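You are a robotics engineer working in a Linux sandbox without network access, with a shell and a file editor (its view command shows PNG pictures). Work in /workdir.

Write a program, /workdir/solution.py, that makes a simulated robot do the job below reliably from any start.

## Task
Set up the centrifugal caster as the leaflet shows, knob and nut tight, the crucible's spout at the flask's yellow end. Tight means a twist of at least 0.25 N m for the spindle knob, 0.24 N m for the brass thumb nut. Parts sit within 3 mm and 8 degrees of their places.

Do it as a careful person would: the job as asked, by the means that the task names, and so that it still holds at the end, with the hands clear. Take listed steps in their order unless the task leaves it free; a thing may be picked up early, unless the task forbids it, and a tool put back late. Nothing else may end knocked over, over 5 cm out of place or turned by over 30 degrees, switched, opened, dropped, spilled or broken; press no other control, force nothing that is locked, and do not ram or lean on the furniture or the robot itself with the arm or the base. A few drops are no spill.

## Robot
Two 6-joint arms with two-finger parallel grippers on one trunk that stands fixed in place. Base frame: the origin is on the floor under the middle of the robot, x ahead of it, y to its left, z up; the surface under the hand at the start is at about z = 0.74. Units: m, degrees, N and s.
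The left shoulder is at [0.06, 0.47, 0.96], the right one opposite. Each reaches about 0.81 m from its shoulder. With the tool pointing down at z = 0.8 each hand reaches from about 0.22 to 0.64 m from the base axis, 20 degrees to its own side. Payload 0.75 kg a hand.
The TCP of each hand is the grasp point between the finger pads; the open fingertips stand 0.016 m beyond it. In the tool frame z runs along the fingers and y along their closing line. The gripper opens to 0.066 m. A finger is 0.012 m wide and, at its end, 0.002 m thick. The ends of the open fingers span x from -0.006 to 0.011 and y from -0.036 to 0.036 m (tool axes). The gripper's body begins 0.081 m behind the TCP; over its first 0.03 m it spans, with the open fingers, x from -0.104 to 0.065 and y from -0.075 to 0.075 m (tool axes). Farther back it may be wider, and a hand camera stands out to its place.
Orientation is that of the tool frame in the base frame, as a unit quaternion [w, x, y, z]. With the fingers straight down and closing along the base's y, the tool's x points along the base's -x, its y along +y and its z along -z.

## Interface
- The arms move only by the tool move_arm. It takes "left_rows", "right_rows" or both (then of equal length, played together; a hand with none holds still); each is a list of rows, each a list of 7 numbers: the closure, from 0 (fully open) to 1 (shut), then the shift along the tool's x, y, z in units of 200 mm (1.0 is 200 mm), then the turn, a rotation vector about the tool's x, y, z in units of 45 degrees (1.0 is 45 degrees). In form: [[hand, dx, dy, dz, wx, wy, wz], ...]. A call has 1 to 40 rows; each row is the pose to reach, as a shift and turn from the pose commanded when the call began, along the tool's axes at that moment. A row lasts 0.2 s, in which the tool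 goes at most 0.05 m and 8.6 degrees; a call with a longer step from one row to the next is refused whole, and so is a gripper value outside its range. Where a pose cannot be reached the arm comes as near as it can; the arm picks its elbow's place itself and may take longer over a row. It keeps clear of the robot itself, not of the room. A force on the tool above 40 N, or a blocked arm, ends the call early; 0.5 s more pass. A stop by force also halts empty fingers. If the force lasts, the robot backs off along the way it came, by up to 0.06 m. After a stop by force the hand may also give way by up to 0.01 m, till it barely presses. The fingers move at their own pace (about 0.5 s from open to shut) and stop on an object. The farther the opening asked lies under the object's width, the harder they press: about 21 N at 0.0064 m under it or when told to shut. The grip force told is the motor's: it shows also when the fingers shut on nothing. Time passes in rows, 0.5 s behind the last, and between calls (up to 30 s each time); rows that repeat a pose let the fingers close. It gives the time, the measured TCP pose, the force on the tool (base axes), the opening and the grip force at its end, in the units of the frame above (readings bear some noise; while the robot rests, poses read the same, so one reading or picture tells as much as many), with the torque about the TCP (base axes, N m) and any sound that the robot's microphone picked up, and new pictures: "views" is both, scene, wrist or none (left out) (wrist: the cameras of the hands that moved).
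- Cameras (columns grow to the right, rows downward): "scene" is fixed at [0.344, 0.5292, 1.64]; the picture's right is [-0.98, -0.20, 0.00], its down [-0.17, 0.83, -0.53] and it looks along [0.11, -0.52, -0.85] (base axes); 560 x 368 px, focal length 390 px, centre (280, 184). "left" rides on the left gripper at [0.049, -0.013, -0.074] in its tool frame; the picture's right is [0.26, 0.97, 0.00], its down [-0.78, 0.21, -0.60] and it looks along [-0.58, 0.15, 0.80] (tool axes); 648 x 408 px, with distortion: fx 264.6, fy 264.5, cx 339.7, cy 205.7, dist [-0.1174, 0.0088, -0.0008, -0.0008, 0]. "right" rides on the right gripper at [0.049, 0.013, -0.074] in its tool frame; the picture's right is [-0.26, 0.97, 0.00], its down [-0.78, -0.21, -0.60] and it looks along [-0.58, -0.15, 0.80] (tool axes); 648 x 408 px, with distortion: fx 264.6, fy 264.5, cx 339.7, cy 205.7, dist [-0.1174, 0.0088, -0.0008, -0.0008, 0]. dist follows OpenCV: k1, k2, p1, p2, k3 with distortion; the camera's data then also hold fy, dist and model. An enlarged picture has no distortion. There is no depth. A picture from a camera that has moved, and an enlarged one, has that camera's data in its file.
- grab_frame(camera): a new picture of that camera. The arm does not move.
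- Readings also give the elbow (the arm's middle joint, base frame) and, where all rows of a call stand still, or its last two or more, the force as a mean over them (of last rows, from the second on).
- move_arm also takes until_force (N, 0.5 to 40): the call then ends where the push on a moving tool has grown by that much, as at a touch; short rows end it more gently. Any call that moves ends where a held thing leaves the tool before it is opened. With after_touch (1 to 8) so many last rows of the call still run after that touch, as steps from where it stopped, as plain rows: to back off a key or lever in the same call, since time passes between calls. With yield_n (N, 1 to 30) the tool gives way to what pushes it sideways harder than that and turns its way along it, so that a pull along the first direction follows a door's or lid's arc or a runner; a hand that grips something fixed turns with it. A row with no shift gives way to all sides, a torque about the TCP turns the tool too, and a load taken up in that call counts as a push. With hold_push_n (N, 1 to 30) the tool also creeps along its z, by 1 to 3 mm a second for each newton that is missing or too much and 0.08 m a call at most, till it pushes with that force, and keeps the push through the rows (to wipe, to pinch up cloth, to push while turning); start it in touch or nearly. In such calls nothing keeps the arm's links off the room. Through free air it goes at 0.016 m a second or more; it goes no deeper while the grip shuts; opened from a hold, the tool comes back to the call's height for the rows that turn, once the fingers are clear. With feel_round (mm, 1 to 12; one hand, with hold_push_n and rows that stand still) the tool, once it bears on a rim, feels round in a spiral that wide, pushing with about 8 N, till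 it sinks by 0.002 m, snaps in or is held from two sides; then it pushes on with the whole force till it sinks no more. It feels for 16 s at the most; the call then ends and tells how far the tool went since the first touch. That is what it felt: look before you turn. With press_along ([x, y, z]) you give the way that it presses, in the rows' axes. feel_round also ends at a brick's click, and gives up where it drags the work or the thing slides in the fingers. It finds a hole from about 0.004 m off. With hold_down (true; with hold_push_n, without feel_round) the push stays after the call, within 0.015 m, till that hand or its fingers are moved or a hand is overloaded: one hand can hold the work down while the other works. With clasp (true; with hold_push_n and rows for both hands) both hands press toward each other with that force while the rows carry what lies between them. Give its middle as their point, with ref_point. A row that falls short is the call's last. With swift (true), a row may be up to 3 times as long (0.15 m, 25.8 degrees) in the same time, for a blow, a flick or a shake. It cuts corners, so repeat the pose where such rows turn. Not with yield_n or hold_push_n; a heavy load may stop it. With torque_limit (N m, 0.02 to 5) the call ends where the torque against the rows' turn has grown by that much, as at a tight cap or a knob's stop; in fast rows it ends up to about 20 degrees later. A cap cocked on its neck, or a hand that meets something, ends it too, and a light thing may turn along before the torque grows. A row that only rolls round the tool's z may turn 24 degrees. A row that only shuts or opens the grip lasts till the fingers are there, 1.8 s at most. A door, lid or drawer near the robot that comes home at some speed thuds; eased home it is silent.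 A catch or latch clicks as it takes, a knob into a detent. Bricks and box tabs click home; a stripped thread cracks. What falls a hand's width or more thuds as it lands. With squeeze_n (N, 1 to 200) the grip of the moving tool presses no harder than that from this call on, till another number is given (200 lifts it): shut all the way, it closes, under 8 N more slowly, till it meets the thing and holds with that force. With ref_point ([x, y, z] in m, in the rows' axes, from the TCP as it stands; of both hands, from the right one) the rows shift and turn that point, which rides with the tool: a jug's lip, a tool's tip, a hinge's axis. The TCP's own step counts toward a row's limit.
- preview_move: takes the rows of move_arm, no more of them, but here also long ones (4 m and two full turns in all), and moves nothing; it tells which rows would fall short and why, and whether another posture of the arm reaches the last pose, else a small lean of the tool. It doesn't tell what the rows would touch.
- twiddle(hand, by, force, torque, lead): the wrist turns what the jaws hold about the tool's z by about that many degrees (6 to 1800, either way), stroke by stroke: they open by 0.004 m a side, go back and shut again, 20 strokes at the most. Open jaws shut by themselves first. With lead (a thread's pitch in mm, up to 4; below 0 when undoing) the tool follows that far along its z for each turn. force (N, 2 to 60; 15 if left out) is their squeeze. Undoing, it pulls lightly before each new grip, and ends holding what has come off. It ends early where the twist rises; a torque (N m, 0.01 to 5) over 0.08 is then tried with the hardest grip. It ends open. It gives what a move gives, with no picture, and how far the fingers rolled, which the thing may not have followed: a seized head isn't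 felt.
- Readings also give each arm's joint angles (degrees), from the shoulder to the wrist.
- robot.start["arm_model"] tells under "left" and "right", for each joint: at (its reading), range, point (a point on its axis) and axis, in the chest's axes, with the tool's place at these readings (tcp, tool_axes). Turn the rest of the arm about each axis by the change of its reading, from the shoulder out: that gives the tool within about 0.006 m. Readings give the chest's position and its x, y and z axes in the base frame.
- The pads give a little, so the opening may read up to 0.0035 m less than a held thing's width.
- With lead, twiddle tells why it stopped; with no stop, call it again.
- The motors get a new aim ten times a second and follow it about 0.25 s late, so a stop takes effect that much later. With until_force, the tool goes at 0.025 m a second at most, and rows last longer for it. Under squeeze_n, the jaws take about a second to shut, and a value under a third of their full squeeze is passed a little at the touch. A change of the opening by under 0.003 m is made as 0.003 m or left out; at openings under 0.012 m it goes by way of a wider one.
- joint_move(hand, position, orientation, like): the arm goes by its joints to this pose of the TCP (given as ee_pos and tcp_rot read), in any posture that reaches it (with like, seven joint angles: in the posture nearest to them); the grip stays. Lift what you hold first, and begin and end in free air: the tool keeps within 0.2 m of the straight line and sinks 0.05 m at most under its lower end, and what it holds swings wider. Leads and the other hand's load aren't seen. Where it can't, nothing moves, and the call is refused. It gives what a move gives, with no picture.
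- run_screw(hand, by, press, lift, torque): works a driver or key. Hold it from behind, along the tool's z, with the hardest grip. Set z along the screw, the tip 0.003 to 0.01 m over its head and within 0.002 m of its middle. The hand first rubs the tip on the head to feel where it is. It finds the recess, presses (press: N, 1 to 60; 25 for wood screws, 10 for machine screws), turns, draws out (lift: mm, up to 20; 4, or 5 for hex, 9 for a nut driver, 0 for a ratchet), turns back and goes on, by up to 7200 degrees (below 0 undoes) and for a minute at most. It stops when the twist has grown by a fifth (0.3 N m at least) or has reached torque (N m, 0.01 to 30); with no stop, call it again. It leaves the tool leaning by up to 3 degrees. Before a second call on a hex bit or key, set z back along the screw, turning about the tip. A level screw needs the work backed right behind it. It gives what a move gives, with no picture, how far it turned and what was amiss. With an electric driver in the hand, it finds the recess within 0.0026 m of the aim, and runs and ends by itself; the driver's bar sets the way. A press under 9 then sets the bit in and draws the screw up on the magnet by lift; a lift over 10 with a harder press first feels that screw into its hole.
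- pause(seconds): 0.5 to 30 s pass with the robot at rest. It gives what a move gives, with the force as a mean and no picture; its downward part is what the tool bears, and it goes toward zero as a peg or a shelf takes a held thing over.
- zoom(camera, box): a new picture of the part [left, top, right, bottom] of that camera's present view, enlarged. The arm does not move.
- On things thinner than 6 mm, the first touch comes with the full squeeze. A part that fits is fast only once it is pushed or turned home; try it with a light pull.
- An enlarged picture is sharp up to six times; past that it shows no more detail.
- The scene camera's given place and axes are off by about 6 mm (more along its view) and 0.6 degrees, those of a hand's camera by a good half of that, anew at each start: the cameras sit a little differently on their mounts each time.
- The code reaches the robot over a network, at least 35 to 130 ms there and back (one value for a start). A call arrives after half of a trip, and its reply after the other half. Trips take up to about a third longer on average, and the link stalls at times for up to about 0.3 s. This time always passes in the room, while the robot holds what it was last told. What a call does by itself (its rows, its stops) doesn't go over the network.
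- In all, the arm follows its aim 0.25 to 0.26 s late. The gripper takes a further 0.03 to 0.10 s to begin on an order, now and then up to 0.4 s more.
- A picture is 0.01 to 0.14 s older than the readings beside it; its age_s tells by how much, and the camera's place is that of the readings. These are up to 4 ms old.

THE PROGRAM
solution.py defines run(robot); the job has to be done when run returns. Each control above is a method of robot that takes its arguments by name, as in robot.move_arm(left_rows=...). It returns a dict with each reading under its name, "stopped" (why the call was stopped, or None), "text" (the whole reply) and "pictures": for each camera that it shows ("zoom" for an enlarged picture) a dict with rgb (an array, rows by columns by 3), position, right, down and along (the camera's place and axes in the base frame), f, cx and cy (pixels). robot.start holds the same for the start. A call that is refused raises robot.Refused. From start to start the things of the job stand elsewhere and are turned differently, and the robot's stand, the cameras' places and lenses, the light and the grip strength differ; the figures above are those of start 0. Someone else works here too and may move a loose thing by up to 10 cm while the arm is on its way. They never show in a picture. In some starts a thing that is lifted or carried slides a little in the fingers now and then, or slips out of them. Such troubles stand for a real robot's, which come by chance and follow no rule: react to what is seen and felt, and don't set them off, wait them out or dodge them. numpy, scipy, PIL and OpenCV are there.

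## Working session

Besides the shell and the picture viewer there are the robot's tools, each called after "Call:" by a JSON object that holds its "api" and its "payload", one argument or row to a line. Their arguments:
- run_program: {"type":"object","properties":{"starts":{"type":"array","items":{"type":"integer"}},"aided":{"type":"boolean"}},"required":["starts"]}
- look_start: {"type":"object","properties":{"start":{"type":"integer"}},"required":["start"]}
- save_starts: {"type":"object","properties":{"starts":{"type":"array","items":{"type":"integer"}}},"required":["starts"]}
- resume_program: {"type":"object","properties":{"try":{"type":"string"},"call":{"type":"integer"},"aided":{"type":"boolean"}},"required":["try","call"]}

Start 0 reads:
time: 0.0
left_ee_pos: [0.3755, 0.1849, 1.0185]
left_tcp_rot: [-0.004, 0.001, 1.0, 0.004]
left_wrist_force: [0.7, -0.9, 0.7]
left_ft_torque: [0.03, 0.02, -0.07]
left_finger_gap: 0.0659
left_gripper_force: 0.1
left_joint angles: [42.1, 13.5, 0.0, 80.2, 0.0, 87.0, 42.0]
left_elbow: [0.1551, 0.3839, 1.2379]
right_ee_pos: [0.2775, -0.0836, 1.0672]
right_tcp_rot: [-0.003, -0.001, 1.0, -0.005]
right_wrist_force: [-0.3, -0.1, -0.2]
right_ft_torque: [0.07, -0.06, 0.01]
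right_finger_gap: 0.0659
right_gripper_force: 0.0
right_joint angles: [60.6, 17.8, 0.0, 64.6, 0.1, 98.3, 60.4]
right_elbow: [0.1331, -0.3411, 1.2272]
chest position: [0.0, 0.0001, 0.96]
chest axes: [[1.0, -0.0002, 0.0], [0.0002, 1.0, 0.0], [0.0, 0.0, 1.0]]
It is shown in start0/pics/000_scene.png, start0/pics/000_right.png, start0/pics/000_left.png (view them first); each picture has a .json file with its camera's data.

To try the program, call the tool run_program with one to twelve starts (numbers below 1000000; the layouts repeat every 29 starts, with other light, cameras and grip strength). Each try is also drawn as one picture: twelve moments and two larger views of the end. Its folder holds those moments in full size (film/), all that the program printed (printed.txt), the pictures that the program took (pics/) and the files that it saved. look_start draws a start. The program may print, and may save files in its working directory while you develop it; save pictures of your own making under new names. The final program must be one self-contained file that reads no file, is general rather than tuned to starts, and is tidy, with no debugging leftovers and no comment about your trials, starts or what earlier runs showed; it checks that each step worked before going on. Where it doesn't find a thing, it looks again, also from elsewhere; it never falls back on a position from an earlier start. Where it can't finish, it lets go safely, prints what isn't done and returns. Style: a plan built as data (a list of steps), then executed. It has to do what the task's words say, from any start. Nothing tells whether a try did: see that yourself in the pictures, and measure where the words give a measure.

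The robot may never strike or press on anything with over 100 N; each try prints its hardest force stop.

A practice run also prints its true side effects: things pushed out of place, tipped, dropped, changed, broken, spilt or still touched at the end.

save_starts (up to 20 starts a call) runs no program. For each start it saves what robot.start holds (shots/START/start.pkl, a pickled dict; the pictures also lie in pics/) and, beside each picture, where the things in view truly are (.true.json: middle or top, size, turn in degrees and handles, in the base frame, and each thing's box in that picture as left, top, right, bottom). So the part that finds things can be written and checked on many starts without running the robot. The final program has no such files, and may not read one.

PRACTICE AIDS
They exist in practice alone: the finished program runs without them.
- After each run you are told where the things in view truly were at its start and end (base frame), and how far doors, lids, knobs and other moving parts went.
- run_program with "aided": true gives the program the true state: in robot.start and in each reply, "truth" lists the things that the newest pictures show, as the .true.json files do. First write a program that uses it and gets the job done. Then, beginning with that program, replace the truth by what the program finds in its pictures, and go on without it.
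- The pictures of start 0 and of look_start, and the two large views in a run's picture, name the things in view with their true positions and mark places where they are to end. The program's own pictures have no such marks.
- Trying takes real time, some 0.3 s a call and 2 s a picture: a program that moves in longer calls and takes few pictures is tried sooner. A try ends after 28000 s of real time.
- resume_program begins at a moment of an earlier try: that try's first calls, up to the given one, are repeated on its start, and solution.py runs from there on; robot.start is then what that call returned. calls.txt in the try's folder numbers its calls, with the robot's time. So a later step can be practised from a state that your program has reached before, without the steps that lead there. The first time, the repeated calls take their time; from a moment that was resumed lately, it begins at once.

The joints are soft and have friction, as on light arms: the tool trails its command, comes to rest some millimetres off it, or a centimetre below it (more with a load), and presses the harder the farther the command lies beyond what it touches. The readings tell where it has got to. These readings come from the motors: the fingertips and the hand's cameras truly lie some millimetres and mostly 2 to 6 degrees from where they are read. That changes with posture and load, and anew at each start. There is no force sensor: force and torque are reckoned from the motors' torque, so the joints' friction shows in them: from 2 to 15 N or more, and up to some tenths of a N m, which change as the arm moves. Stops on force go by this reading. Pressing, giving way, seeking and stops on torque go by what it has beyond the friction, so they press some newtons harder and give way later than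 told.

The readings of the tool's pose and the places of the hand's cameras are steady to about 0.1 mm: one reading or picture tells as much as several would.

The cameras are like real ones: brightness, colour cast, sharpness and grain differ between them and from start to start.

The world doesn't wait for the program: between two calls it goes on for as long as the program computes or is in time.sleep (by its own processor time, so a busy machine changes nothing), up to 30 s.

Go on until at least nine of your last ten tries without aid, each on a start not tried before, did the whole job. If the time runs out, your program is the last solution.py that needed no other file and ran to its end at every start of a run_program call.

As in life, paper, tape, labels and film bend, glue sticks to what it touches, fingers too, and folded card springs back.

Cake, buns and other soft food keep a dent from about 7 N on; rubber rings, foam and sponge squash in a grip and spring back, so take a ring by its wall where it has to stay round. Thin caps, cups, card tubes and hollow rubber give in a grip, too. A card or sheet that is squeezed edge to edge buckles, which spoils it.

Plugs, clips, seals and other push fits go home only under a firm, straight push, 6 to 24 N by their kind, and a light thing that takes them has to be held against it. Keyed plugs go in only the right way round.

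```bash
cd /workdir; ls -laR . | head -50; cat start0/pics/*.json; nproc; free -g; python3 --version
```

```text
.:
total 16
drwxr-xr-x  4 agent agent 4096 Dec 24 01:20 .
drwxr-xr-x 22 root  root  4096 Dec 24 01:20 ..
drwxr-xr-x  2 agent agent 4096 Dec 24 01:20 pics
drwxr-xr-x  3 agent agent 4096 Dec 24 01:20 start0

./pics:
total 8
drwxr-xr-x 2 agent agent 4096 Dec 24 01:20 .
drwxr-xr-x 4 agent agent 4096 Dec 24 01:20 ..

./start0:
total 12
drwxr-xr-x 3 agent agent 4096 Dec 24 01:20 .
drwxr-xr-x 4 agent agent 4096 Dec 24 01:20 ..
drwxr-xr-x 2 agent agent 4096 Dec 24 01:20 pics

./start0/pics:
total 1004
drwxr-xr-x 2 agent agent   4096 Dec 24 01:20 .
drwxr-xr-x 3 agent agent   4096 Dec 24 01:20 ..
-rw-r--r-- 1 agent agent    276 Jan  1  1970 000_left.json
-rw-r--r-- 1 agent agent 338187 Jan  1  1970 000_left.png
-rw-r--r-- 1 agent agent    280 Jan  1  1970 000_right.json
-rw-r--r-- 1 agent agent 337134 Jan  1  1970 000_right.png
-rw-r--r-- 1 agent agent    196 Jan  1  1970 000_scene.json
-rw-r--r-- 1 agent agent 326883 Jan  1  1970 000_scene.png
{"position": [0.328, 0.1716, 1.0936], "right": [-0.2548, 0.9669, 0.0109], "down": [0.7807, 0.1991, 0.5924], "along": [0.5706, 0.1595, -0.8056], "f": 264.6, "cx": 339.7, "cy": 205.7, "fy": 264.5, "dist": [-0.1174, 0.0088, -0.0008, -0.0008, 0], "model": "radial", "age_s": 0.04}{"position": [0.2296, -0.0689, 1.1416], "right": [0.2531, 0.9674, -0.0108], "down": [0.7802, -0.1975, 0.5935], "along": [0.572, -0.1587, -0.8047], "f": 264.6, "cx": 339.7, "cy": 205.7, "fy": 264.5, "dist": [-0.1174, 0.0088, -0.0008, -0.0008, 0], "model": "radial", "age_s": 0.035}{"position": [0.344, 0.5292, 1.64], "right": [-0.9791, -0.2032, 0.0], "down": [-0.1717, 0.8275, -0.5345], "along": [0.1086, -0.5234, -0.8451], "f": 390.5, "cx": 280.0, "cy": 184.0, "age_s":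 0.082}2
               total        used        free      shared  buff/cache   available
Mem:               3           0           3           0           0           3
Swap:              0           0           0
Python 3.13.15
```

View /workdir/start0/pics/000_scene.png

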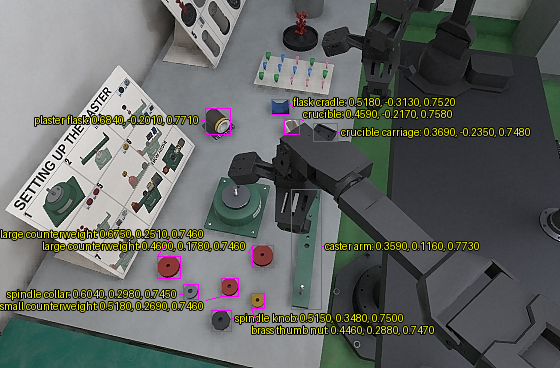

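View /workdir/start0/pics/000_right.png

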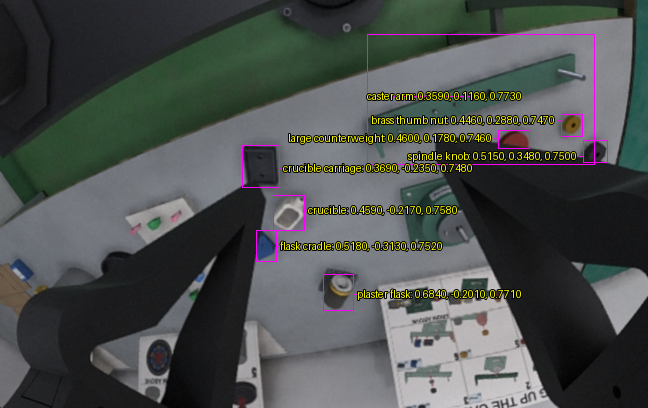

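View /workdir/start0/pics/000_left.png

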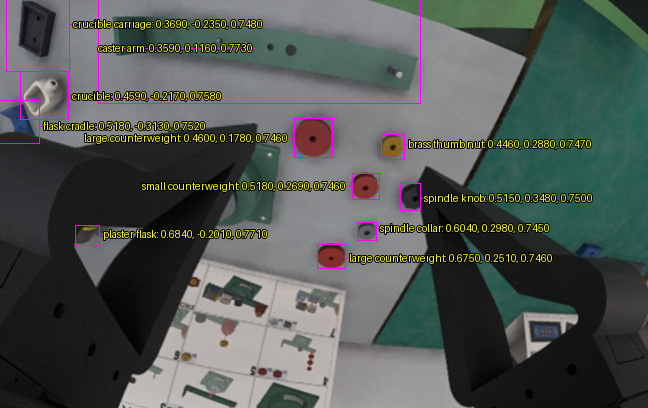

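Call:
{"api": "save_starts", "payload": {
  "starts": [0,1,2,3,4,5,6,7,8,9,10,11,12,13,14,15,16,17,18,19]
}}

```text
shots/0: start.pkl, pics/000_scene.true.json, pics/000_right.true.json, pics/000_left.true.json
shots/1: start.pkl, pics/000_scene.true.json, pics/000_right.true.json, pics/000_left.true.json
shots/2: start.pkl, pics/000_scene.true.json, pics/000_right.true.json, pics/000_left.true.json
shots/3: start.pkl, pics/000_scene.true.json, pics/000_right.true.json, pics/000_left.true.json
shots/4: start.pkl, pics/000_scene.true.json, pics/000_right.true.json, pics/000_left.true.json
shots/5: start.pkl, pics/000_scene.true.json, pics/000_right.true.json, pics/000_left.true.json
shots/6: start.pkl, pics/000_scene.true.json, pics/000_right.true.json, pics/000_left.true.json
shots/7: start.pkl, pics/000_scene.true.json, pics/000_right.true.json, pics/000_left.true.json
shots/8: start.pkl, pics/000_scene.true.json, pics/000_right.true.json, pics/000_left.true.json
shots/9: start.pkl, pics/000_scene.true.json, pics/000_right.true.json, pics/000_left.true.json
shots/10: start.pkl, pics/000_scene.true.json, pics/000_right.true.json, pics/000_left.true.json
shots/11: start.pkl, pics/000_scene.true.json, pics/000_right.true.json, pics/000_left.true.json
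shots/12: start.pkl, pics/000_scene.true.json, pics/000_right.true.json, pics/000_left.true.json
shots/13: start.pkl, pics/000_scene.true.json, pics/000_right.true.json, pics/000_left.true.json
shots/14: start.pkl, pics/000_scene.true.json, pics/000_right.true.json, pics/000_left.true.json
shots/15: start.pkl, pics/000_scene.true.json, pics/000_right.true.json, pics/000_left.true.json
shots/16: start.pkl, pics/000_scene.true.json, pics/000_right.true.json, pics/000_left.true.json
shots/17: start.pkl, pics/000_scene.true.json, pics/000_right.true.json, pics/000_left.true.json
shots/18: start.pkl, pics/000_scene.true.json, pics/000_right.true.json, pics/000_left.true.json
shots/19: start.pkl, pics/000_scene.true.json, pics/000_right.true.json, pics/000_left.true.json
```

Call:
{"api": "look_start", "payload": {
  "start": 1
}}

```text
time: 0.0
left_ee_pos: [0.2803, 0.0765, 1.0702]
left_tcp_rot: [-0.003, 0.001, 1.0, 0.006]
left_wrist_force: [-0.5, -0.1, 0.3]
left_ft_torque: [0.01, 0.01, 0.0]
left_finger_gap: 0.0661
left_gripper_force: 0.0
left_joint angles: [60.8, 19.7, 0.0, 61.2, 0.0, 99.9, 60.7]
left_elbow: [0.1371, 0.333, 1.2219]
right_ee_pos: [0.4538, -0.3917, 1.0522]
right_tcp_rot: [-0.004, 0.0, 1.0, -0.002]
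right_wrist_force: [0.1, 0.1, -0.3]
right_ft_torque: [0.04, 0.04, 0.01]
right_finger_gap: 0.0661
right_gripper_force: 0.0
right_joint angles: [11.3, 8.6, 0.0, 80.7, -0.1, 91.3, 11.3]
right_elbow: [0.1623, -0.4499, 1.2479]
chest position: [-0.0001, 0.0001, 0.9601]
chest axes: [[1.0, -0.0002, 0.0], [0.0002, 1.0, 0.0], [0.0, 0.0, 1.0]]
pictures: runs/002_start1/pics/000_scene.png, runs/002_start1/pics/000_right.png, runs/002_start1/pics/000_left.png
```

```bash
cd /workdir; cat shots/0/pics/000_scene.true.json; echo; python3 -c "
import pickle
d=pickle.load(open('shots/0/start.pkl','rb'))
for k,v in d.items():
    if k=='pictures':
        for c,p in v.items(): print(c,{a:(b.shape if hasattr(b,'shape') else b) for a,b in p.items()})
    else: print(k,v)
"; ls -R runs shots/0; pip list 2>/dev/null
```

```text
{"time_s": 0.0, "things": [{"name": "caster arm", "centre": [0.359, 0.116, 0.773], "size": [0.332, 0.04, 0.066], "yaw": -87.0, "tilt": 0, "foot_top_z": [0.74, 0.806], "box": [291, 189, 321, 309]}, {"name": "spindle collar", "centre": [0.604, 0.298, 0.745], "size": [0.032, 0.032, 0.01], "yaw": -92.0, "tilt": 0, "foot_top_z": [0.74, 0.75], "box": [183, 284, 198, 299]}, {"name": "large counterweight", "centre": [0.46, 0.178, 0.746], "size": [0.052, 0.052, 0.012], "yaw": 74.0, "tilt": 0, "foot_top_z": [0.74, 0.752], "box": [252, 245, 273, 267]}, {"name": "large counterweight", "centre": [0.675, 0.251, 0.746], "size": [0.052, 0.052, 0.012], "yaw": 68.0, "tilt": 0, "foot_top_z": [0.74, 0.752], "box": [157, 256, 180, 278]}, {"name": "small counterweight", "centre": [0.518, 0.269, 0.746], "size": [0.04, 0.04, 0.012], "yaw": 152.0, "tilt": 0, "foot_top_z": [0.74, 0.752], "box": [221, 278, 238, 296]}, {"name": "crucible carriage", "centre": [0.369, -0.235, 0.748], "size": [0.064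, 0.05, 0.016], "yaw": 160.0, "tilt": 0, "foot_top_z": [0.74, 0.756], "box": [313, 123, 337, 141]}, {"name": "crucible", "centre": [0.459, -0.217, 0.758], "size": [0.066, 0.038, 0.036], "yaw": 124.0, "tilt": 0, "foot_top_z": [0.74, 0.776], "box": [284, 119, 299, 134]}, {"name": "flask cradle", "centre": [0.518, -0.313, 0.752], "size": [0.04, 0.056, 0.025], "yaw": 103.0, "tilt": 0, "foot_top_z": [0.74, 0.765], "box": [271, 99, 289, 114]}, {"name": "plaster flask", "centre": [0.684, -0.201, 0.771], "size": [0.05, 0.05, 0.06], "yaw": -126.0, "tilt": 90, "foot_top_z": [0.745, 0.797], "box": [205, 108, 230, 134]}, {"name": "spindle knob", "centre": [0.515, 0.348, 0.75], "size": [0.042, 0.042, 0.02], "yaw": 70.0, "tilt": 0, "foot_top_z": [0.74, 0.76], "box": [211, 310, 231, 331]}, {"name": "brass thumb nut", "centre": [0.446, 0.288, 0.747], "size": [0.031, 0.031, 0.014], "yaw": -137.0, "tilt": 0, "foot_top_z": [0.74, 0.754], "box": [251, 293, 264, 308]}]}
stopped None
text time: 0.0
left_ee_pos: [0.3755, 0.1849, 1.0185]
left_tcp_rot: [-0.004, 0.001, 1.0, 0.004]
left_wrist_force: [0.7, -0.9, 0.7]
left_ft_torque: [0.03, 0.02, -0.07]
left_finger_gap: 0.0659
left_gripper_force: 0.1
left_joint angles: [42.1, 13.5, 0.0, 80.2, 0.0, 87.0, 42.0]
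left_elbow: [0.1551, 0.3839, 1.2379]
right_ee_pos: [0.2775, -0.0836, 1.0672]
right_tcp_rot: [-0.003, -0.001, 1.0, -0.005]
right_wrist_force: [-0.3, -0.1, -0.2]
right_ft_torque: [0.07, -0.06, 0.01]
right_finger_gap: 0.0659
right_gripper_force: 0.0
right_joint angles: [60.6, 17.8, 0.0, 64.6, 0.1, 98.3, 60.4]
right_elbow: [0.1331, -0.3411, 1.2272]
chest position: [0.0, 0.0001, 0.96]
chest axes: [[1.0, -0.0002, 0.0], [0.0002, 1.0, 0.0], [0.0, 0.0, 1.0]]
time 0.0
left_ee_pos [0.3755, 0.1849, 1.0185]
left_tcp_rot [-0.004, 0.001, 1.0, 0.004]
left_wrist_force [0.7, -0.9, 0.7]
left_ft_torque [0.03, 0.02, -0.07]
left_finger_gap 0.0659
left_gripper_force 0.1
left_joint angles [42.1, 13.5, 0.0, 80.2, 0.0, 87.0, 42.0]
left_elbow [0.1551, 0.3839, 1.2379]
right_ee_pos [0.2775, -0.0836, 1.0672]
right_tcp_rot [-0.003, -0.001, 1.0, -0.005]
right_wrist_force [-0.3, -0.1, -0.2]
right_ft_torque [0.07, -0.06, 0.01]
right_finger_gap 0.0659
right_gripper_force 0.0
right_joint angles [60.6, 17.8, 0.0, 64.6, 0.1, 98.3, 60.4]
right_elbow [0.1331, -0.3411, 1.2272]
chest position [0.0, 0.0001, 0.96]
chest axes [[1.0, -0.0002, 0.0], [0.0002, 1.0, 0.0], [0.0, 0.0, 1.0]]
scene {'position': (3,), 'right': (3,), 'down': (3,), 'along': (3,), 'f': 390.5, 'cx': 280.0, 'cy': 184.0, 'age_s': 0.082, 'rgb': (368, 560, 3)}
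right {'position': (3,), 'right': (3,), 'down': (3,), 'along': (3,), 'f': 264.6, 'cx': 339.7, 'cy': 205.7, 'fy': 264.5, 'dist': (5,), 'model': 'radial', 'age_s': 0.035, 'rgb': (408, 648, 3)}
left {'position': (3,), 'right': (3,), 'down': (3,), 'along': (3,), 'f': 264.6, 'cx': 339.7, 'cy': 205.7, 'fy': 264.5, 'dist': (5,), 'model': 'radial', 'age_s': 0.04, 'rgb': (408, 648, 3)}
arm_model {'left': {'at': [42.13, 13.49, 0.0, 80.24, -0.03, 86.97, 41.99], 'range': [[-175.0, 175.0], [-104.0, 70.0], [0.0, 0.0], [2.0, 178.0], [-175.0, 175.0], [-105.0, 126.0], [-175.0, 175.0]], 'point': [[0.06, 0.47, -0.048], [0.06, 0.47, 0.0], [0.06, 0.47, 0.0], [0.1549, 0.3842, 0.2778], [0.3029, 0.2503, 0.2648], [0.3769, 0.1834, 0.2583], [0.376, 0.1843, 0.1535]], 'axis': [[0.0, 0.0, -1.0], [0.6708, 0.7416, 0.0], [0.0, 0.0, 0.0], [0.6708, 0.7416, 0.0], [-0.7401, 0.6694, 0.0651], [0.6708, 0.7416, 0.0006], [0.0087, -0.0087, 0.9999]], 'slides': [False, False, False, False, False, False, False], 'tcp': [0.3752, 0.1851, 0.0585], 'tool_axes': [[-1.0, 0.0015, 0.0079], [0.0016, 1.0, 0.0087], [-0.0079, 0.0087, -0.9999]]}, 'right': {'at': [60.58, 17.82, 0.0, 64.63, 0.09, 98.27, 60.39], 'range': [[-175.0, 175.0], [-104.0, 70.0], [0.0, 0.0], [2.0, 178.0], [-175.0, 175.0], [-105.0, 126.0], [-175.0, 175.0]], 'point': [[0.06, -0.47, -0.0481], [0.06, -0.47, 0.0], [0.06, -0.47, 0.0], [0.133, -0.3407, 0.2674], [0.2303, -0.168, 0.2937], [0.279, -0.0816, 0.3068], [0.2783, -0.0827, 0.2021]], 'axis': [[0.0, 0.0, 1.0], [-0.871, 0.4913, 0.0], [0.0, 0.0, 0.0], [-0.871, 0.4913, 0.0], [0.487, 0.8635, 0.1314], [-0.8711, 0.4911, 0.0016], [-0.0075, -0.0101, -0.9999]], 'slides': [False, False, False, False, False, False, False], 'tcp': [0.2776, -0.0836, 0.1071], 'tool_axes': [[-1.0, -0.0027, 0.0067], [-0.0028, 0.9999, -0.0101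], [-0.0067, -0.0101, -0.9999]]}}
runs:
002_start1

runs/002_start1:
pics

runs/002_start1/pics:
000_left.json
000_left.png
000_right.json
000_right.png
000_scene.json
000_scene.png

shots/0:
pics
start.pkl

shots/0/pics:
000_left.json
000_left.png
000_left.true.json
000_right.json
000_right.png
000_right.true.json
000_scene.json
000_scene.png
000_scene.true.json
```

View /workdir/runs/002_start1/pics/000_scene.png

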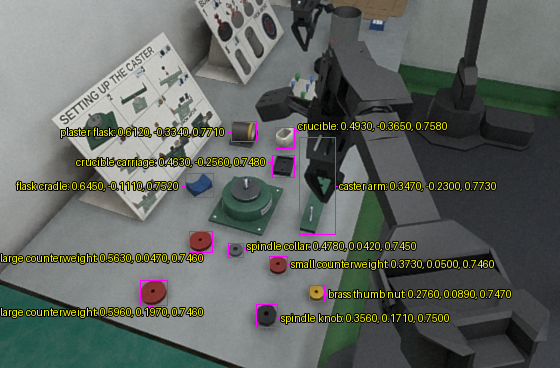

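Call:
{"api": "save_starts", "payload": {
  "starts": [20,21,22,23,24,25,26,27,28,29,30,31,32,33,34,35,36,37,38,39]
}}

```text
shots/20: start.pkl, pics/000_scene.true.json, pics/000_right.true.json, pics/000_left.true.json
shots/21: start.pkl, pics/000_scene.true.json, pics/000_right.true.json, pics/000_left.true.json
shots/22: start.pkl, pics/000_scene.true.json, pics/000_right.true.json, pics/000_left.true.json
shots/23: start.pkl, pics/000_scene.true.json, pics/000_right.true.json, pics/000_left.true.json
shots/24: start.pkl, pics/000_scene.true.json, pics/000_right.true.json, pics/000_left.true.json
shots/25: start.pkl, pics/000_scene.true.json, pics/000_right.true.json, pics/000_left.true.json
shots/26: start.pkl, pics/000_scene.true.json, pics/000_right.true.json, pics/000_left.true.json
shots/27: start.pkl, pics/000_scene.true.json, pics/000_right.true.json, pics/000_left.true.json
shots/28: start.pkl, pics/000_scene.true.json, pics/000_right.true.json, pics/000_left.true.json
shots/29: start.pkl, pics/000_scene.true.json, pics/000_right.true.json, pics/000_left.true.json
shots/30: start.pkl, pics/000_scene.true.json, pics/000_right.true.json, pics/000_left.true.json
shots/31: start.pkl, pics/000_scene.true.json, pics/000_right.true.json, pics/000_left.true.json
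shots/32: start.pkl, pics/000_scene.true.json, pics/000_right.true.json, pics/000_left.true.json
shots/33: start.pkl, pics/000_scene.true.json, pics/000_right.true.json, pics/000_left.true.json
shots/34: start.pkl, pics/000_scene.true.json, pics/000_right.true.json, pics/000_left.true.json
shots/35: start.pkl, pics/000_scene.true.json, pics/000_right.true.json, pics/000_left.true.json
shots/36: start.pkl, pics/000_scene.true.json, pics/000_right.true.json, pics/000_left.true.json
shots/37: start.pkl, pics/000_scene.true.json, pics/000_right.true.json, pics/000_left.true.json
shots/38: start.pkl, pics/000_scene.true.json, pics/000_right.true.json, pics/000_left.true.json
shots/39: start.pkl, pics/000_scene.true.json, pics/000_right.true.json, pics/000_left.true.json
```

```bash
cd /workdir; mkdir -p dev; cat > dev/mont.py <<'E'
import sys, cv2, numpy as np
def mont(files, out, cols=3, scale=1.0, labels=None):
    ims=[cv2.imread(f) if isinstance(f,str) else f for f in files]
    h=max(i.shape[0] for i in ims); w=max(i.shape[1] for i in ims)
    rows=(len(ims)+cols-1)//cols
    M=np.zeros((rows*h,cols*w,3),np.uint8)
    for k,i in enumerate(ims):
        i=i.copy()
        if labels: cv2.putText(i,str(labels[k]),(4,18),0,0.6,(0,255,255),2)
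        M[k//cols*h:k//cols*h+i.shape[0],k%cols*w:k%cols*w+i.shape[1]]=i
    if scale!=1: M=cv2.resize(M,None,fx=scale,fy=scale,interpolation=cv2.INTER_AREA if scale<1 else cv2.INTER_CUBIC)
    cv2.imwrite(out,M)
if __name__=='__main__':
    mont(sys.argv[4:],sys.argv[1],int(sys.argv[2]),float(sys.argv[3]),[f.split('/')[-1][:-4] for f in sys.argv[4:]])
E
python3 -c "
import sys; sys.path.insert(0,'dev')
from mont import mont
mont([f'shots/{i}/pics/000_scene.png' for i in range(0,12)],'dev/m0.png',3,1,list(range(12)))
mont([f'shots/{i}/pics/000_scene.png' for i in range(12,24)],'dev/m1.png',3,1,list(range(12,24)))
mont([f'shots/{i}/pics/000_scene.png' for i in range(24,33)],'dev/m2.png',3,1,list(range(24,33)))
"
python3 -c "
import cv2,scipy,numpy;print(cv2.__version__,scipy.__version__,numpy.__version__)"; python3 -c "import matplotlib"; python3 -c "import torch"; python3 -c "import sklearn"; python3 -c "import mujoco"; which gcc g++
```

```text
4.12.0 1.16.1 2.3.5Traceback (most recent call last):
  File "<string>", line 1, in <module>
    import matplotlib
ModuleNotFoundError: No module named 'matplotlib'
Traceback (most recent call last):
  File "<string>", line 1, in <module>
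    import torch
ModuleNotFoundError: No module named 'torch'
Traceback (most recent call last):
  File "<string>", line 1, in <module>
    import sklearn
ModuleNotFoundError: No module named 'sklearn'
which: no gcc in (/usr/local/sbin:/usr/local/bin:/usr/sbin:/usr/bin:/sbin:/bin)
which: no g++ in (/usr/local/sbin:/usr/local/bin:/usr/sbin:/usr/bin:/sbin:/bin)
```

View /workdir/dev/m0.png

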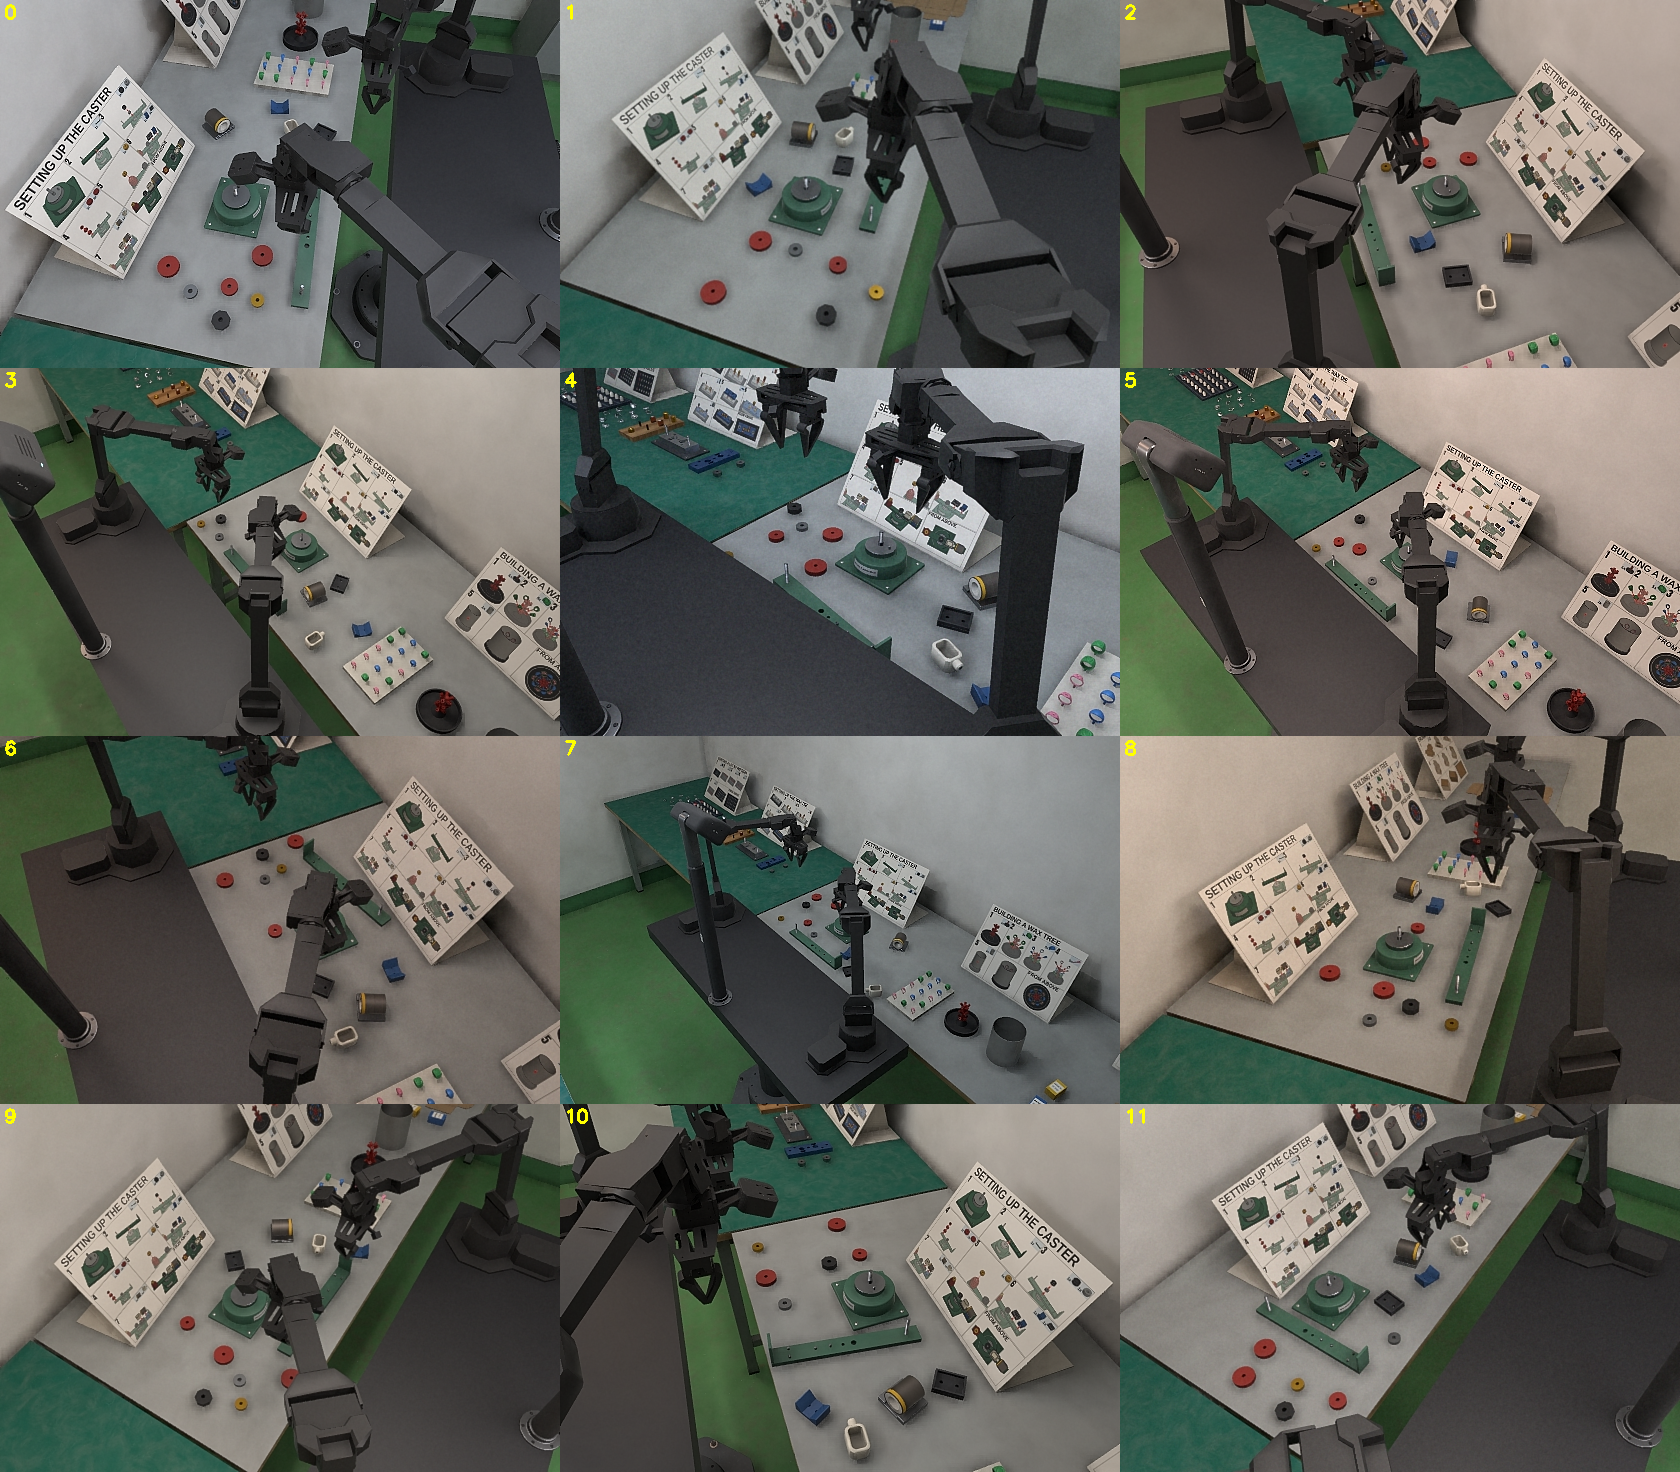

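View /workdir/dev/m1.png

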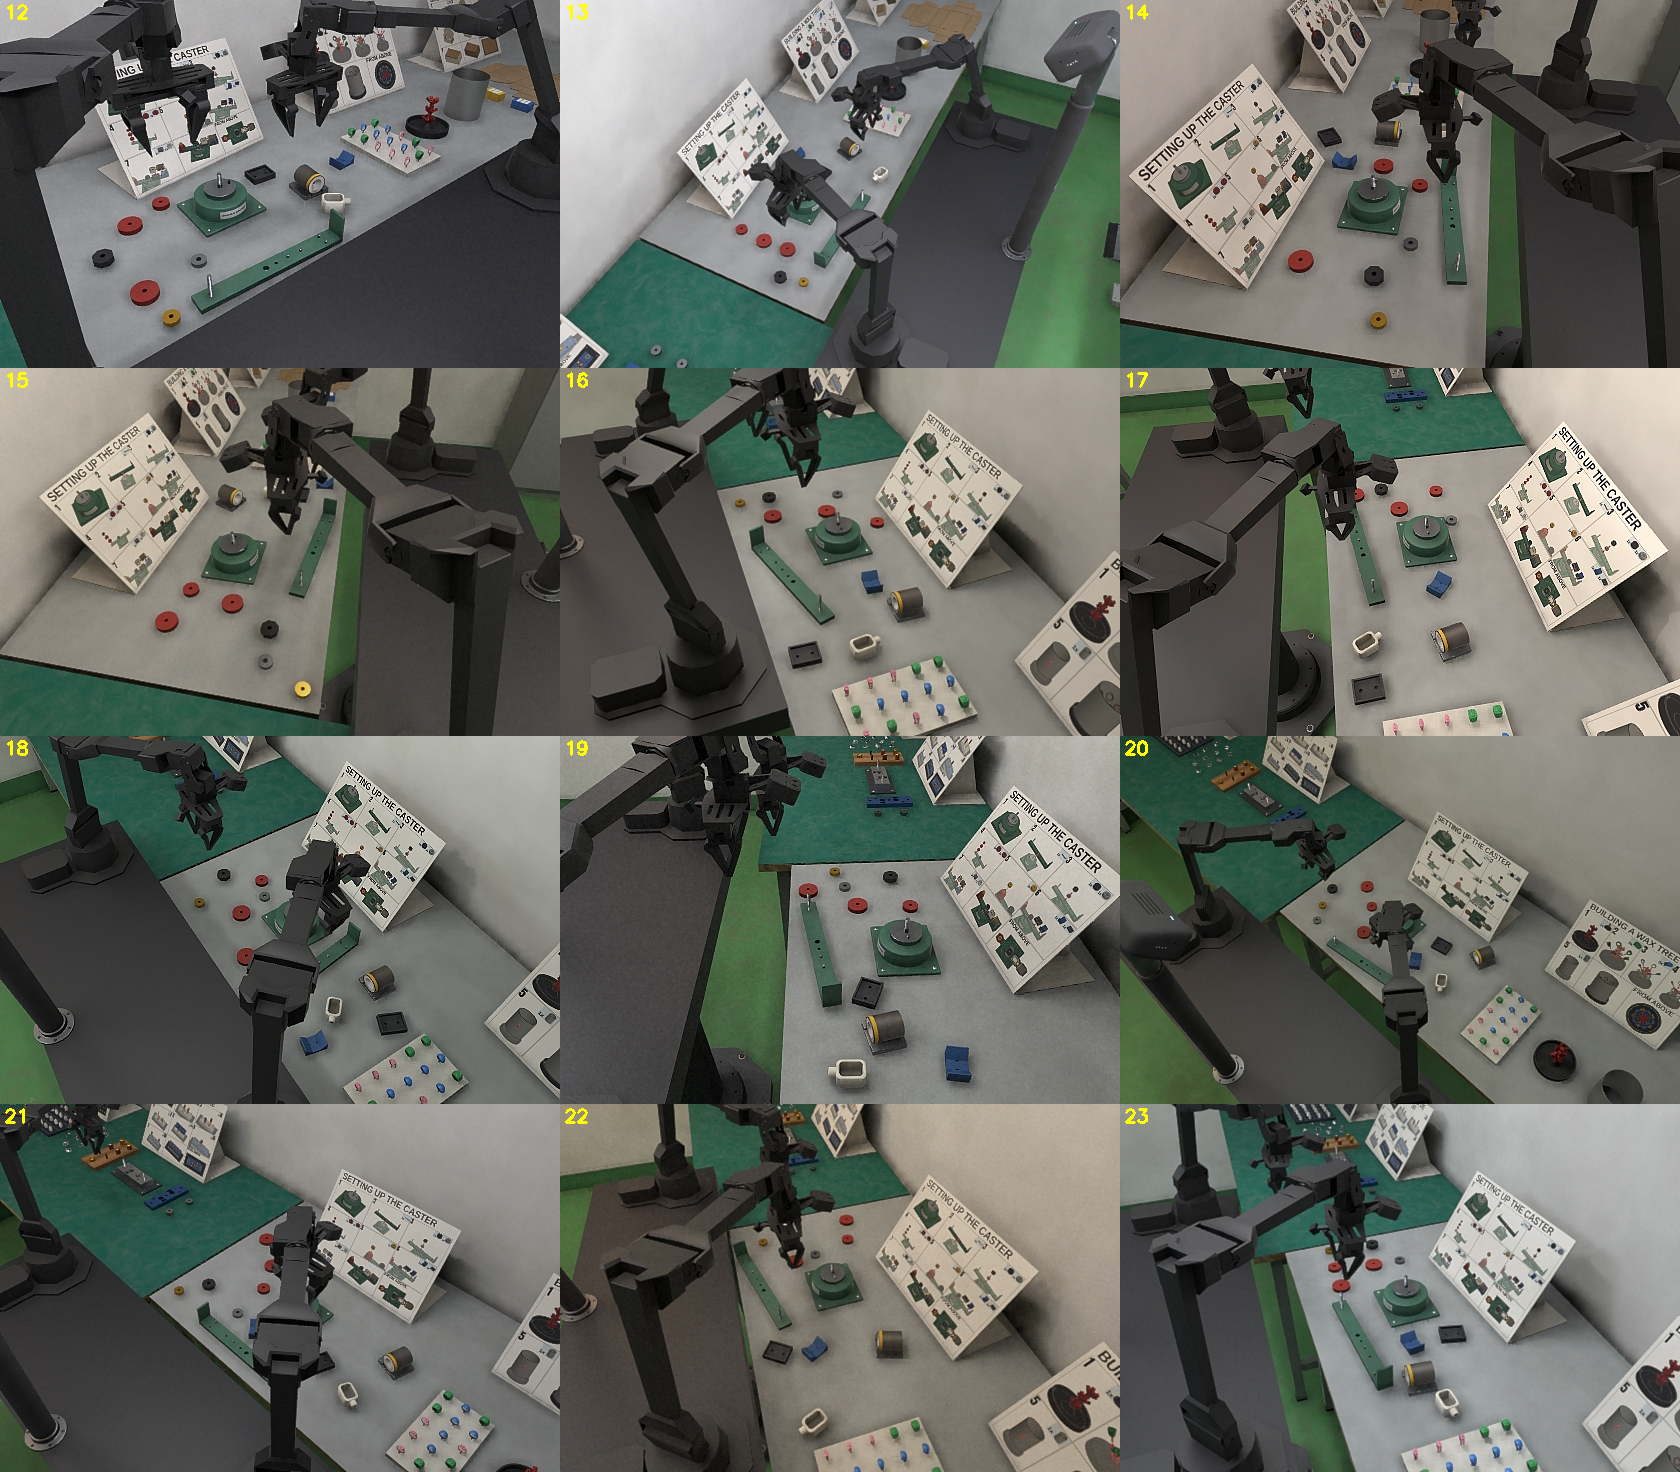

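```bash
cd /workdir; cat > dev/tr.py <<'E'
import json,sys,pickle
def truth(i):
    T=[]
    for c in ['scene','left','right']:
        for t in json.load(open(f'/workdir/shots/{i}/pics/000_{c}.true.json'))['things']:
            if not any(u['name']==t['name'] and u['centre']==t['centre'] for u in T): T.append(t)
    return T
if __name__=='__main__':
  for i in range(31):
    T=truth(i)
    d=pickle.load(open(f'/workdir/shots/{i}/start.pkl','rb'))
    print(i,' '.join(f"{t['name'].split()[0][:2]+t['name'].split()[-1][:3]}({t['centre'][0]:.2f},{t['centre'][1]:.2f}{','+str(int(t['yaw'])) if t['name'] in ('caster arm',) else ''})" for t in T), T[0]['foot_top_z'][0])
E
python3 dev/tr.py
```

```text
0 caarm(0.36,0.12,-87) spcol(0.60,0.30) lacou(0.46,0.18) lacou(0.68,0.25) smcou(0.52,0.27) crcar(0.37,-0.23) crcru(0.46,-0.22) flcra(0.52,-0.31) plfla(0.68,-0.20) spkno(0.52,0.35) brnut(0.45,0.29) 0.74
1 caarm(0.35,-0.23,-88) spcol(0.48,0.04) lacou(0.60,0.20) lacou(0.56,0.05) smcou(0.37,0.05) crcar(0.46,-0.26) crcru(0.49,-0.36) flcra(0.65,-0.11) plfla(0.61,-0.33) spkno(0.36,0.17) brnut(0.28,0.09) pirin(0.45,-0.56) grrin(0.50,-0.56) pirin(0.40,-0.56) grrin(0.55,-0.56) pirin(0.35,-0.56) 0.74
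2 caarm(0.28,-0.03,-94) spcol(0.32,0.19) lacou(0.53,0.25) lacou(0.64,0.14) smcou(0.52,0.16) crcar(0.43,-0.23) crcru(0.47,-0.32) flcra(0.39,-0.11) plfla(0.60,-0.21) spkno(0.34,0.29) brnut(0.39,0.18) pirin(0.35,-0.47) pirin(0.40,-0.47) 0.74
3 caarm(0.34,-0.01,-89) spcol(0.35,0.23) lacou(0.65,0.14) lacou(0.47,0.16) smcou(0.58,0.28) crcar(0.57,-0.20) crcru(0.36,-0.33) flcra(0.51,-0.38) plfla(0.47,-0.18) spkno(0.40,0.30) brnut(0.32,0.32) flres(0.47,-0.18) pirin(0.40,-0.47) 0.74
4 caarm(0.24,-0.02,-98) spcol(0.45,0.26) lacou(0.47,0.17) lacou(0.35,0.11) smcou(0.37,0.27) crcar(0.41,-0.22) crcru(0.31,-0.27) flcra(0.29,-0.37) plfla(0.52,-0.23) spkno(0.49,0.33) brnut(0.23,0.29) flres(0.52,-0.23) lelea(0.67,0.05) pirin(0.35,-0.47) pirin(0.30,-0.47) pirin(0.40,-0.47) 0.74
5 caarm(0.25,0.04,-90) spcol(0.31,0.03) lacou(0.57,0.11) lacou(0.37,0.17) smcou(0.34,0.26) crcar(0.31,-0.29) crcru(0.34,-0.18) flcra(0.58,-0.09) plfla(0.48,-0.31) spkno(0.47,0.29) brnut(0.25,0.28) flres(0.48,-0.31) pirin(0.35,-0.47) pirin(0.30,-0.47) pirin(0.40,-0.47) grrin(0.45,-0.47) 0.74
6 caarm(0.59,0.16,105) spcol(0.38,0.29) lacou(0.27,0.33) lacou(0.53,0.39) smcou(0.33,0.11) crcar(0.37,-0.09) crcru(0.35,-0.25) flcra(0.56,-0.14) plfla(0.46,-0.20) spkno(0.41,0.38) brnut(0.44,0.30) flres(0.46,-0.20) pirin(0.35,-0.41) pirin(0.30,-0.41) pirin(0.40,-0.41) grrin(0.45,-0.41) 0.74
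7 caarm(0.30,0.09,-89) spcol(0.36,0.17) lacou(0.56,0.41) lacou(0.59,0.29) smcou(0.39,0.26) crcar(0.33,-0.13) crcru(0.32,-0.28) flcra(0.39,-0.04) plfla(0.61,-0.13) spkno(0.47,0.38) brnut(0.31,0.37) flres(0.61,-0.13) pirin(0.35,-0.36) pirin(0.40,-0.36) grrin(0.35,-0.41) blrin(0.40,-0.41) 0.74
8 caarm(0.34,0.01,-86) spcol(0.49,0.29) lacou(0.49,0.19) lacou(0.64,0.18) smcou(0.50,-0.09) crcar(0.31,-0.27) crcru(0.41,-0.34) flcra(0.49,-0.21) plfla(0.59,-0.26) spkno(0.41,0.23) brnut(0.31,0.25) pirin(0.35,-0.41) pirin(0.40,-0.41) pirin(0.45,-0.41) 0.74
9 caarm(0.39,-0.09,-91) spcol(0.44,0.20) lacou(0.33,0.13) lacou(0.52,0.16) smcou(0.66,0.13) crcar(0.67,-0.12) crcru(0.48,-0.29) flcra(0.38,-0.34) plfla(0.61,-0.29) spkno(0.49,0.29) brnut(0.40,0.25) pirin(0.40,-0.47) flres(0.61,-0.29) pirin(0.45,-0.47) pirin(0.50,-0.47) grrin(0.40,-0.52) 0.74
10 caarm(0.51,-0.06,172) spcol(0.41,0.10) lacou(0.39,0.21) lacou(0.63,0.35) smcou(0.64,0.21) crcar(0.67,-0.22) crcru(0.45,-0.27) flcra(0.39,-0.18) plfla(0.56,-0.23) spkno(0.55,0.20) brnut(0.39,0.33) 0.74
11 caarm(0.53,0.13,179) spcol(0.35,0.02) lacou(0.59,0.22) lacou(0.58,0.30) smcou(0.36,0.23) crcar(0.42,-0.07) crcru(0.36,-0.34) flcra(0.38,-0.20) plfla(0.47,-0.24) spkno(0.44,0.32) brnut(0.46,0.25) flres(0.47,-0.24) pirin(0.40,-0.47) knnut(0.57,0.67) pirin(0.45,-0.47) pirin(0.50,-0.47) 0.74
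12 caarm(0.28,0.08,-92) spcol(0.38,0.18) lacou(0.37,0.30) lacou(0.57,0.25) smcou(0.60,0.16) crcar(0.56,-0.10) crcru(0.34,-0.15) flcra(0.48,-0.31) plfla(0.44,-0.16) spkno(0.50,0.33) brnut(0.29,0.29) flres(0.44,-0.16) pirin(0.35,-0.41) pirin(0.40,-0.41) pirin(0.45,-0.41) 0.74
13 caarm(0.33,0.10,88) lacou(0.46,0.26) lacou(0.54,0.26) smcou(0.64,0.25) crcar(0.51,-0.09) crcru(0.31,-0.16) flcra(0.64,-0.14) plfla(0.47,-0.24) spkno(0.42,0.36) brnut(0.35,0.34) flres(0.47,-0.24) pirin(0.35,-0.41) pirin(0.40,-0.41) grrin(0.35,-0.47) blrin(0.40,-0.47) 0.74
14 caarm(0.32,-0.02,-82) spcol(0.40,0.06) lacou(0.62,0.14) lacou(0.51,-0.20) smcou(0.41,-0.14) crcar(0.69,-0.30) crcru(0.38,-0.36) flcra(0.62,-0.19) plfla(0.53,-0.33) spkno(0.46,0.16) brnut(0.43,0.25) flres(0.53,-0.33) pirin(0.35,-0.52) pirin(0.40,-0.52) pirin(0.45,-0.52) grrin(0.35,-0.56) 0.74
15 caarm(0.30,-0.11,-98) spcol(0.36,0.24) lacou(0.47,0.10) lacou(0.60,0.18) smcou(0.58,0.08) crcar(0.38,-0.36) crcru(0.46,-0.33) flcra(0.31,-0.44) plfla(0.59,-0.29) spkno(0.37,0.16) brnut(0.27,0.29) flres(0.59,-0.29) pirin(0.35,-0.52) pirin(0.40,-0.52) 0.74
16 caarm(0.29,-0.20,105) spcol(0.53,0.12) lacou(0.32,0.07) lacou(0.47,0.04) smcou(0.59,-0.06) crcar(0.26,-0.44) crcru(0.38,-0.47) flcra(0.47,-0.28) plfla(0.52,-0.38) spkno(0.33,0.16) brnut(0.24,0.17) flres(0.52,-0.38) pirin(0.30,-0.56) pirin(0.35,-0.56) pirin(0.40,-0.56) 0.74
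17 caarm(0.38,0.04,97) spcol(0.64,0.12) lacou(0.50,0.19) lacou(0.38,0.27) smcou(0.63,0.24) crcar(0.36,-0.32) crcru(0.37,-0.23) flcra(0.56,-0.10) plfla(0.55,-0.25) spkno(0.46,0.27) brnut(0.37,0.37) flres(0.55,-0.25) pirin(0.40,-0.41) pirin(0.45,-0.41) pirin(0.50,-0.41) 0.74
18 caarm(0.39,-0.15,8) spcol(0.43,0.14) lacou(0.34,0.12) lacou(0.28,-0.01) smcou(0.46,0.20) crcar(0.48,-0.38) crcru(0.37,-0.28) flcra(0.28,-0.32) plfla(0.52,-0.27) spkno(0.37,0.28) brnut(0.26,0.23) flres(0.52,-0.27) pirin(0.35,-0.47) pirin(0.40,-0.47) grrin(0.45,-0.47) pirin(0.30,-0.47) 0.74
19 caarm(0.41,0.02,-81) spcol(0.48,0.25) lacou(0.38,0.24) lacou(0.51,0.17) smcou(0.65,0.16) crcar(0.51,-0.12) crcru(0.45,-0.31) flcra(0.65,-0.30) plfla(0.53,-0.22) spkno(0.61,0.28) brnut(0.46,0.32) flres(0.53,-0.22) 0.74
20 caarm(0.34,0.01,-83) spcol(0.35,0.29) lacou(0.44,0.12) lacou(0.60,0.27) smcou(0.54,0.18) crcar(0.59,-0.13) crcru(0.47,-0.23) flcra(0.48,-0.10) plfla(0.65,-0.27) spkno(0.49,0.35) brnut(0.41,0.32) pirin(0.40,-0.41) grrin(0.40,-0.47) blrin(0.45,-0.47) grrin(0.55,-0.41) flres(0.65,-0.27) 0.74
21 caarm(0.29,-0.08,90) spcol(0.38,0.03) lacou(0.67,0.21) lacou(0.59,0.10) smcou(0.50,0.05) crcar(0.41,-0.26) crcru(0.38,-0.39) flcra(0.37,-0.06) plfla(0.56,-0.41) spkno(0.39,0.18) brnut(0.31,0.22) knnut(0.53,0.56) uphal(0.57,0.65) knnut(0.61,0.56) flres(0.56,-0.41) pirin(0.35,-0.56) 0.74
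22 caarm(0.25,0.01,103) spcol(0.44,0.10) lacou(0.59,0.24) lacou(0.37,0.09) smcou(0.56,0.14) crcar(0.25,-0.23) crcru(0.29,-0.44) flcra(0.34,-0.25) plfla(0.53,-0.29) spkno(0.38,0.25) brnut(0.29,0.21) flres(0.53,-0.29) pirin(0.35,-0.52) pirin(0.30,-0.52) lelea(0.74,-0.16) pirin(0.40,-0.52) 0.74
23 caarm(0.39,-0.15,-86) spcol(0.61,0.15) lacou(0.53,0.16) lacou(0.41,0.09) smcou(0.41,0.19) crcar(0.62,-0.20) crcru(0.52,-0.42) flcra(0.51,-0.20) plfla(0.49,-0.32) spkno(0.55,0.26) brnut(0.42,0.28) flres(0.49,-0.32) pirin(0.40,-0.52) pirin(0.45,-0.52) pirin(0.50,-0.52) grrin(0.40,-0.56) 0.74
24 caarm(0.30,-0.15,-90) spcol(0.29,0.07) lacou(0.36,0.12) lacou(0.38,0.03) smcou(0.57,-0.15) crcar(0.31,-0.39) crcru(0.39,-0.46) flcra(0.40,-0.24) plfla(0.46,-0.35) spkno(0.45,0.19) brnut(0.26,0.16) flres(0.46,-0.35) pirin(0.35,-0.56) pirin(0.40,-0.56) pirin(0.30,-0.56) grrin(0.45,-0.56) 0.74
25 caarm(0.31,-0.01,-97) spcol(0.32,0.22) lacou(0.46,0.30) lacou(0.51,0.21) smcou(0.40,-0.05) crcar(0.46,-0.17) crcru(0.30,-0.29) flcra(0.54,-0.08) plfla(0.65,-0.22) spkno(0.53,0.33) brnut(0.33,0.31) pirin(0.35,-0.41) pirin(0.40,-0.41) pirin(0.45,-0.41) grrin(0.50,-0.41) grrin(0.35,-0.47) 0.74
26 caarm(0.36,-0.00,-89) spcol(0.49,0.19) lacou(0.34,0.36) lacou(0.66,0.30) smcou(0.54,0.25) crcar(0.46,-0.09) crcru(0.49,-0.29) flcra(0.44,0.12) plfla(0.65,-0.16) spkno(0.41,0.25) brnut(0.35,0.24) pirin(0.40,-0.41) pirin(0.45,-0.41) flres(0.65,-0.16) pirin(0.50,-0.41) 0.74
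27 caarm(0.39,-0.02,-84) spcol(0.62,0.32) lacou(0.42,0.20) lacou(0.59,0.20) smcou(0.38,0.39) crcar(0.59,-0.09) crcru(0.39,-0.29) flcra(0.48,-0.17) plfla(0.67,-0.25) spkno(0.52,0.30) brnut(0.40,0.30) 0.74
28 caarm(0.35,0.14,-114) spcol(0.46,0.36) lacou(0.64,0.41) lacou(0.56,0.30) smcou(0.63,0.20) crcar(0.56,-0.01) crcru(0.32,-0.10) flcra(0.60,-0.13) plfla(0.45,-0.15) spkno(0.34,0.35) brnut(0.28,0.40) flres(0.45,-0.15) pirin(0.35,-0.32) pirin(0.40,-0.32) pirin(0.45,-0.32) grrin(0.35,-0.36) 0.74
29 caarm(0.36,0.12,-87) spcol(0.60,0.30) lacou(0.46,0.18) lacou(0.68,0.25) smcou(0.52,0.27) crcar(0.37,-0.23) crcru(0.46,-0.22) flcra(0.52,-0.31) plfla(0.68,-0.20) spkno(0.52,0.35) brnut(0.45,0.29) pirin(0.40,-0.41) pirin(0.45,-0.41) pirin(0.50,-0.41) grrin(0.40,-0.47) blrin(0.45,-0.47) 0.74
30 caarm(0.35,-0.23,-88) spcol(0.48,0.04) lacou(0.60,0.20) lacou(0.56,0.05) smcou(0.37,0.05) crcar(0.46,-0.26) crcru(0.49,-0.36) flcra(0.65,-0.11) plfla(0.61,-0.33) spkno(0.36,0.17) brnut(0.28,0.09) 0.74
```

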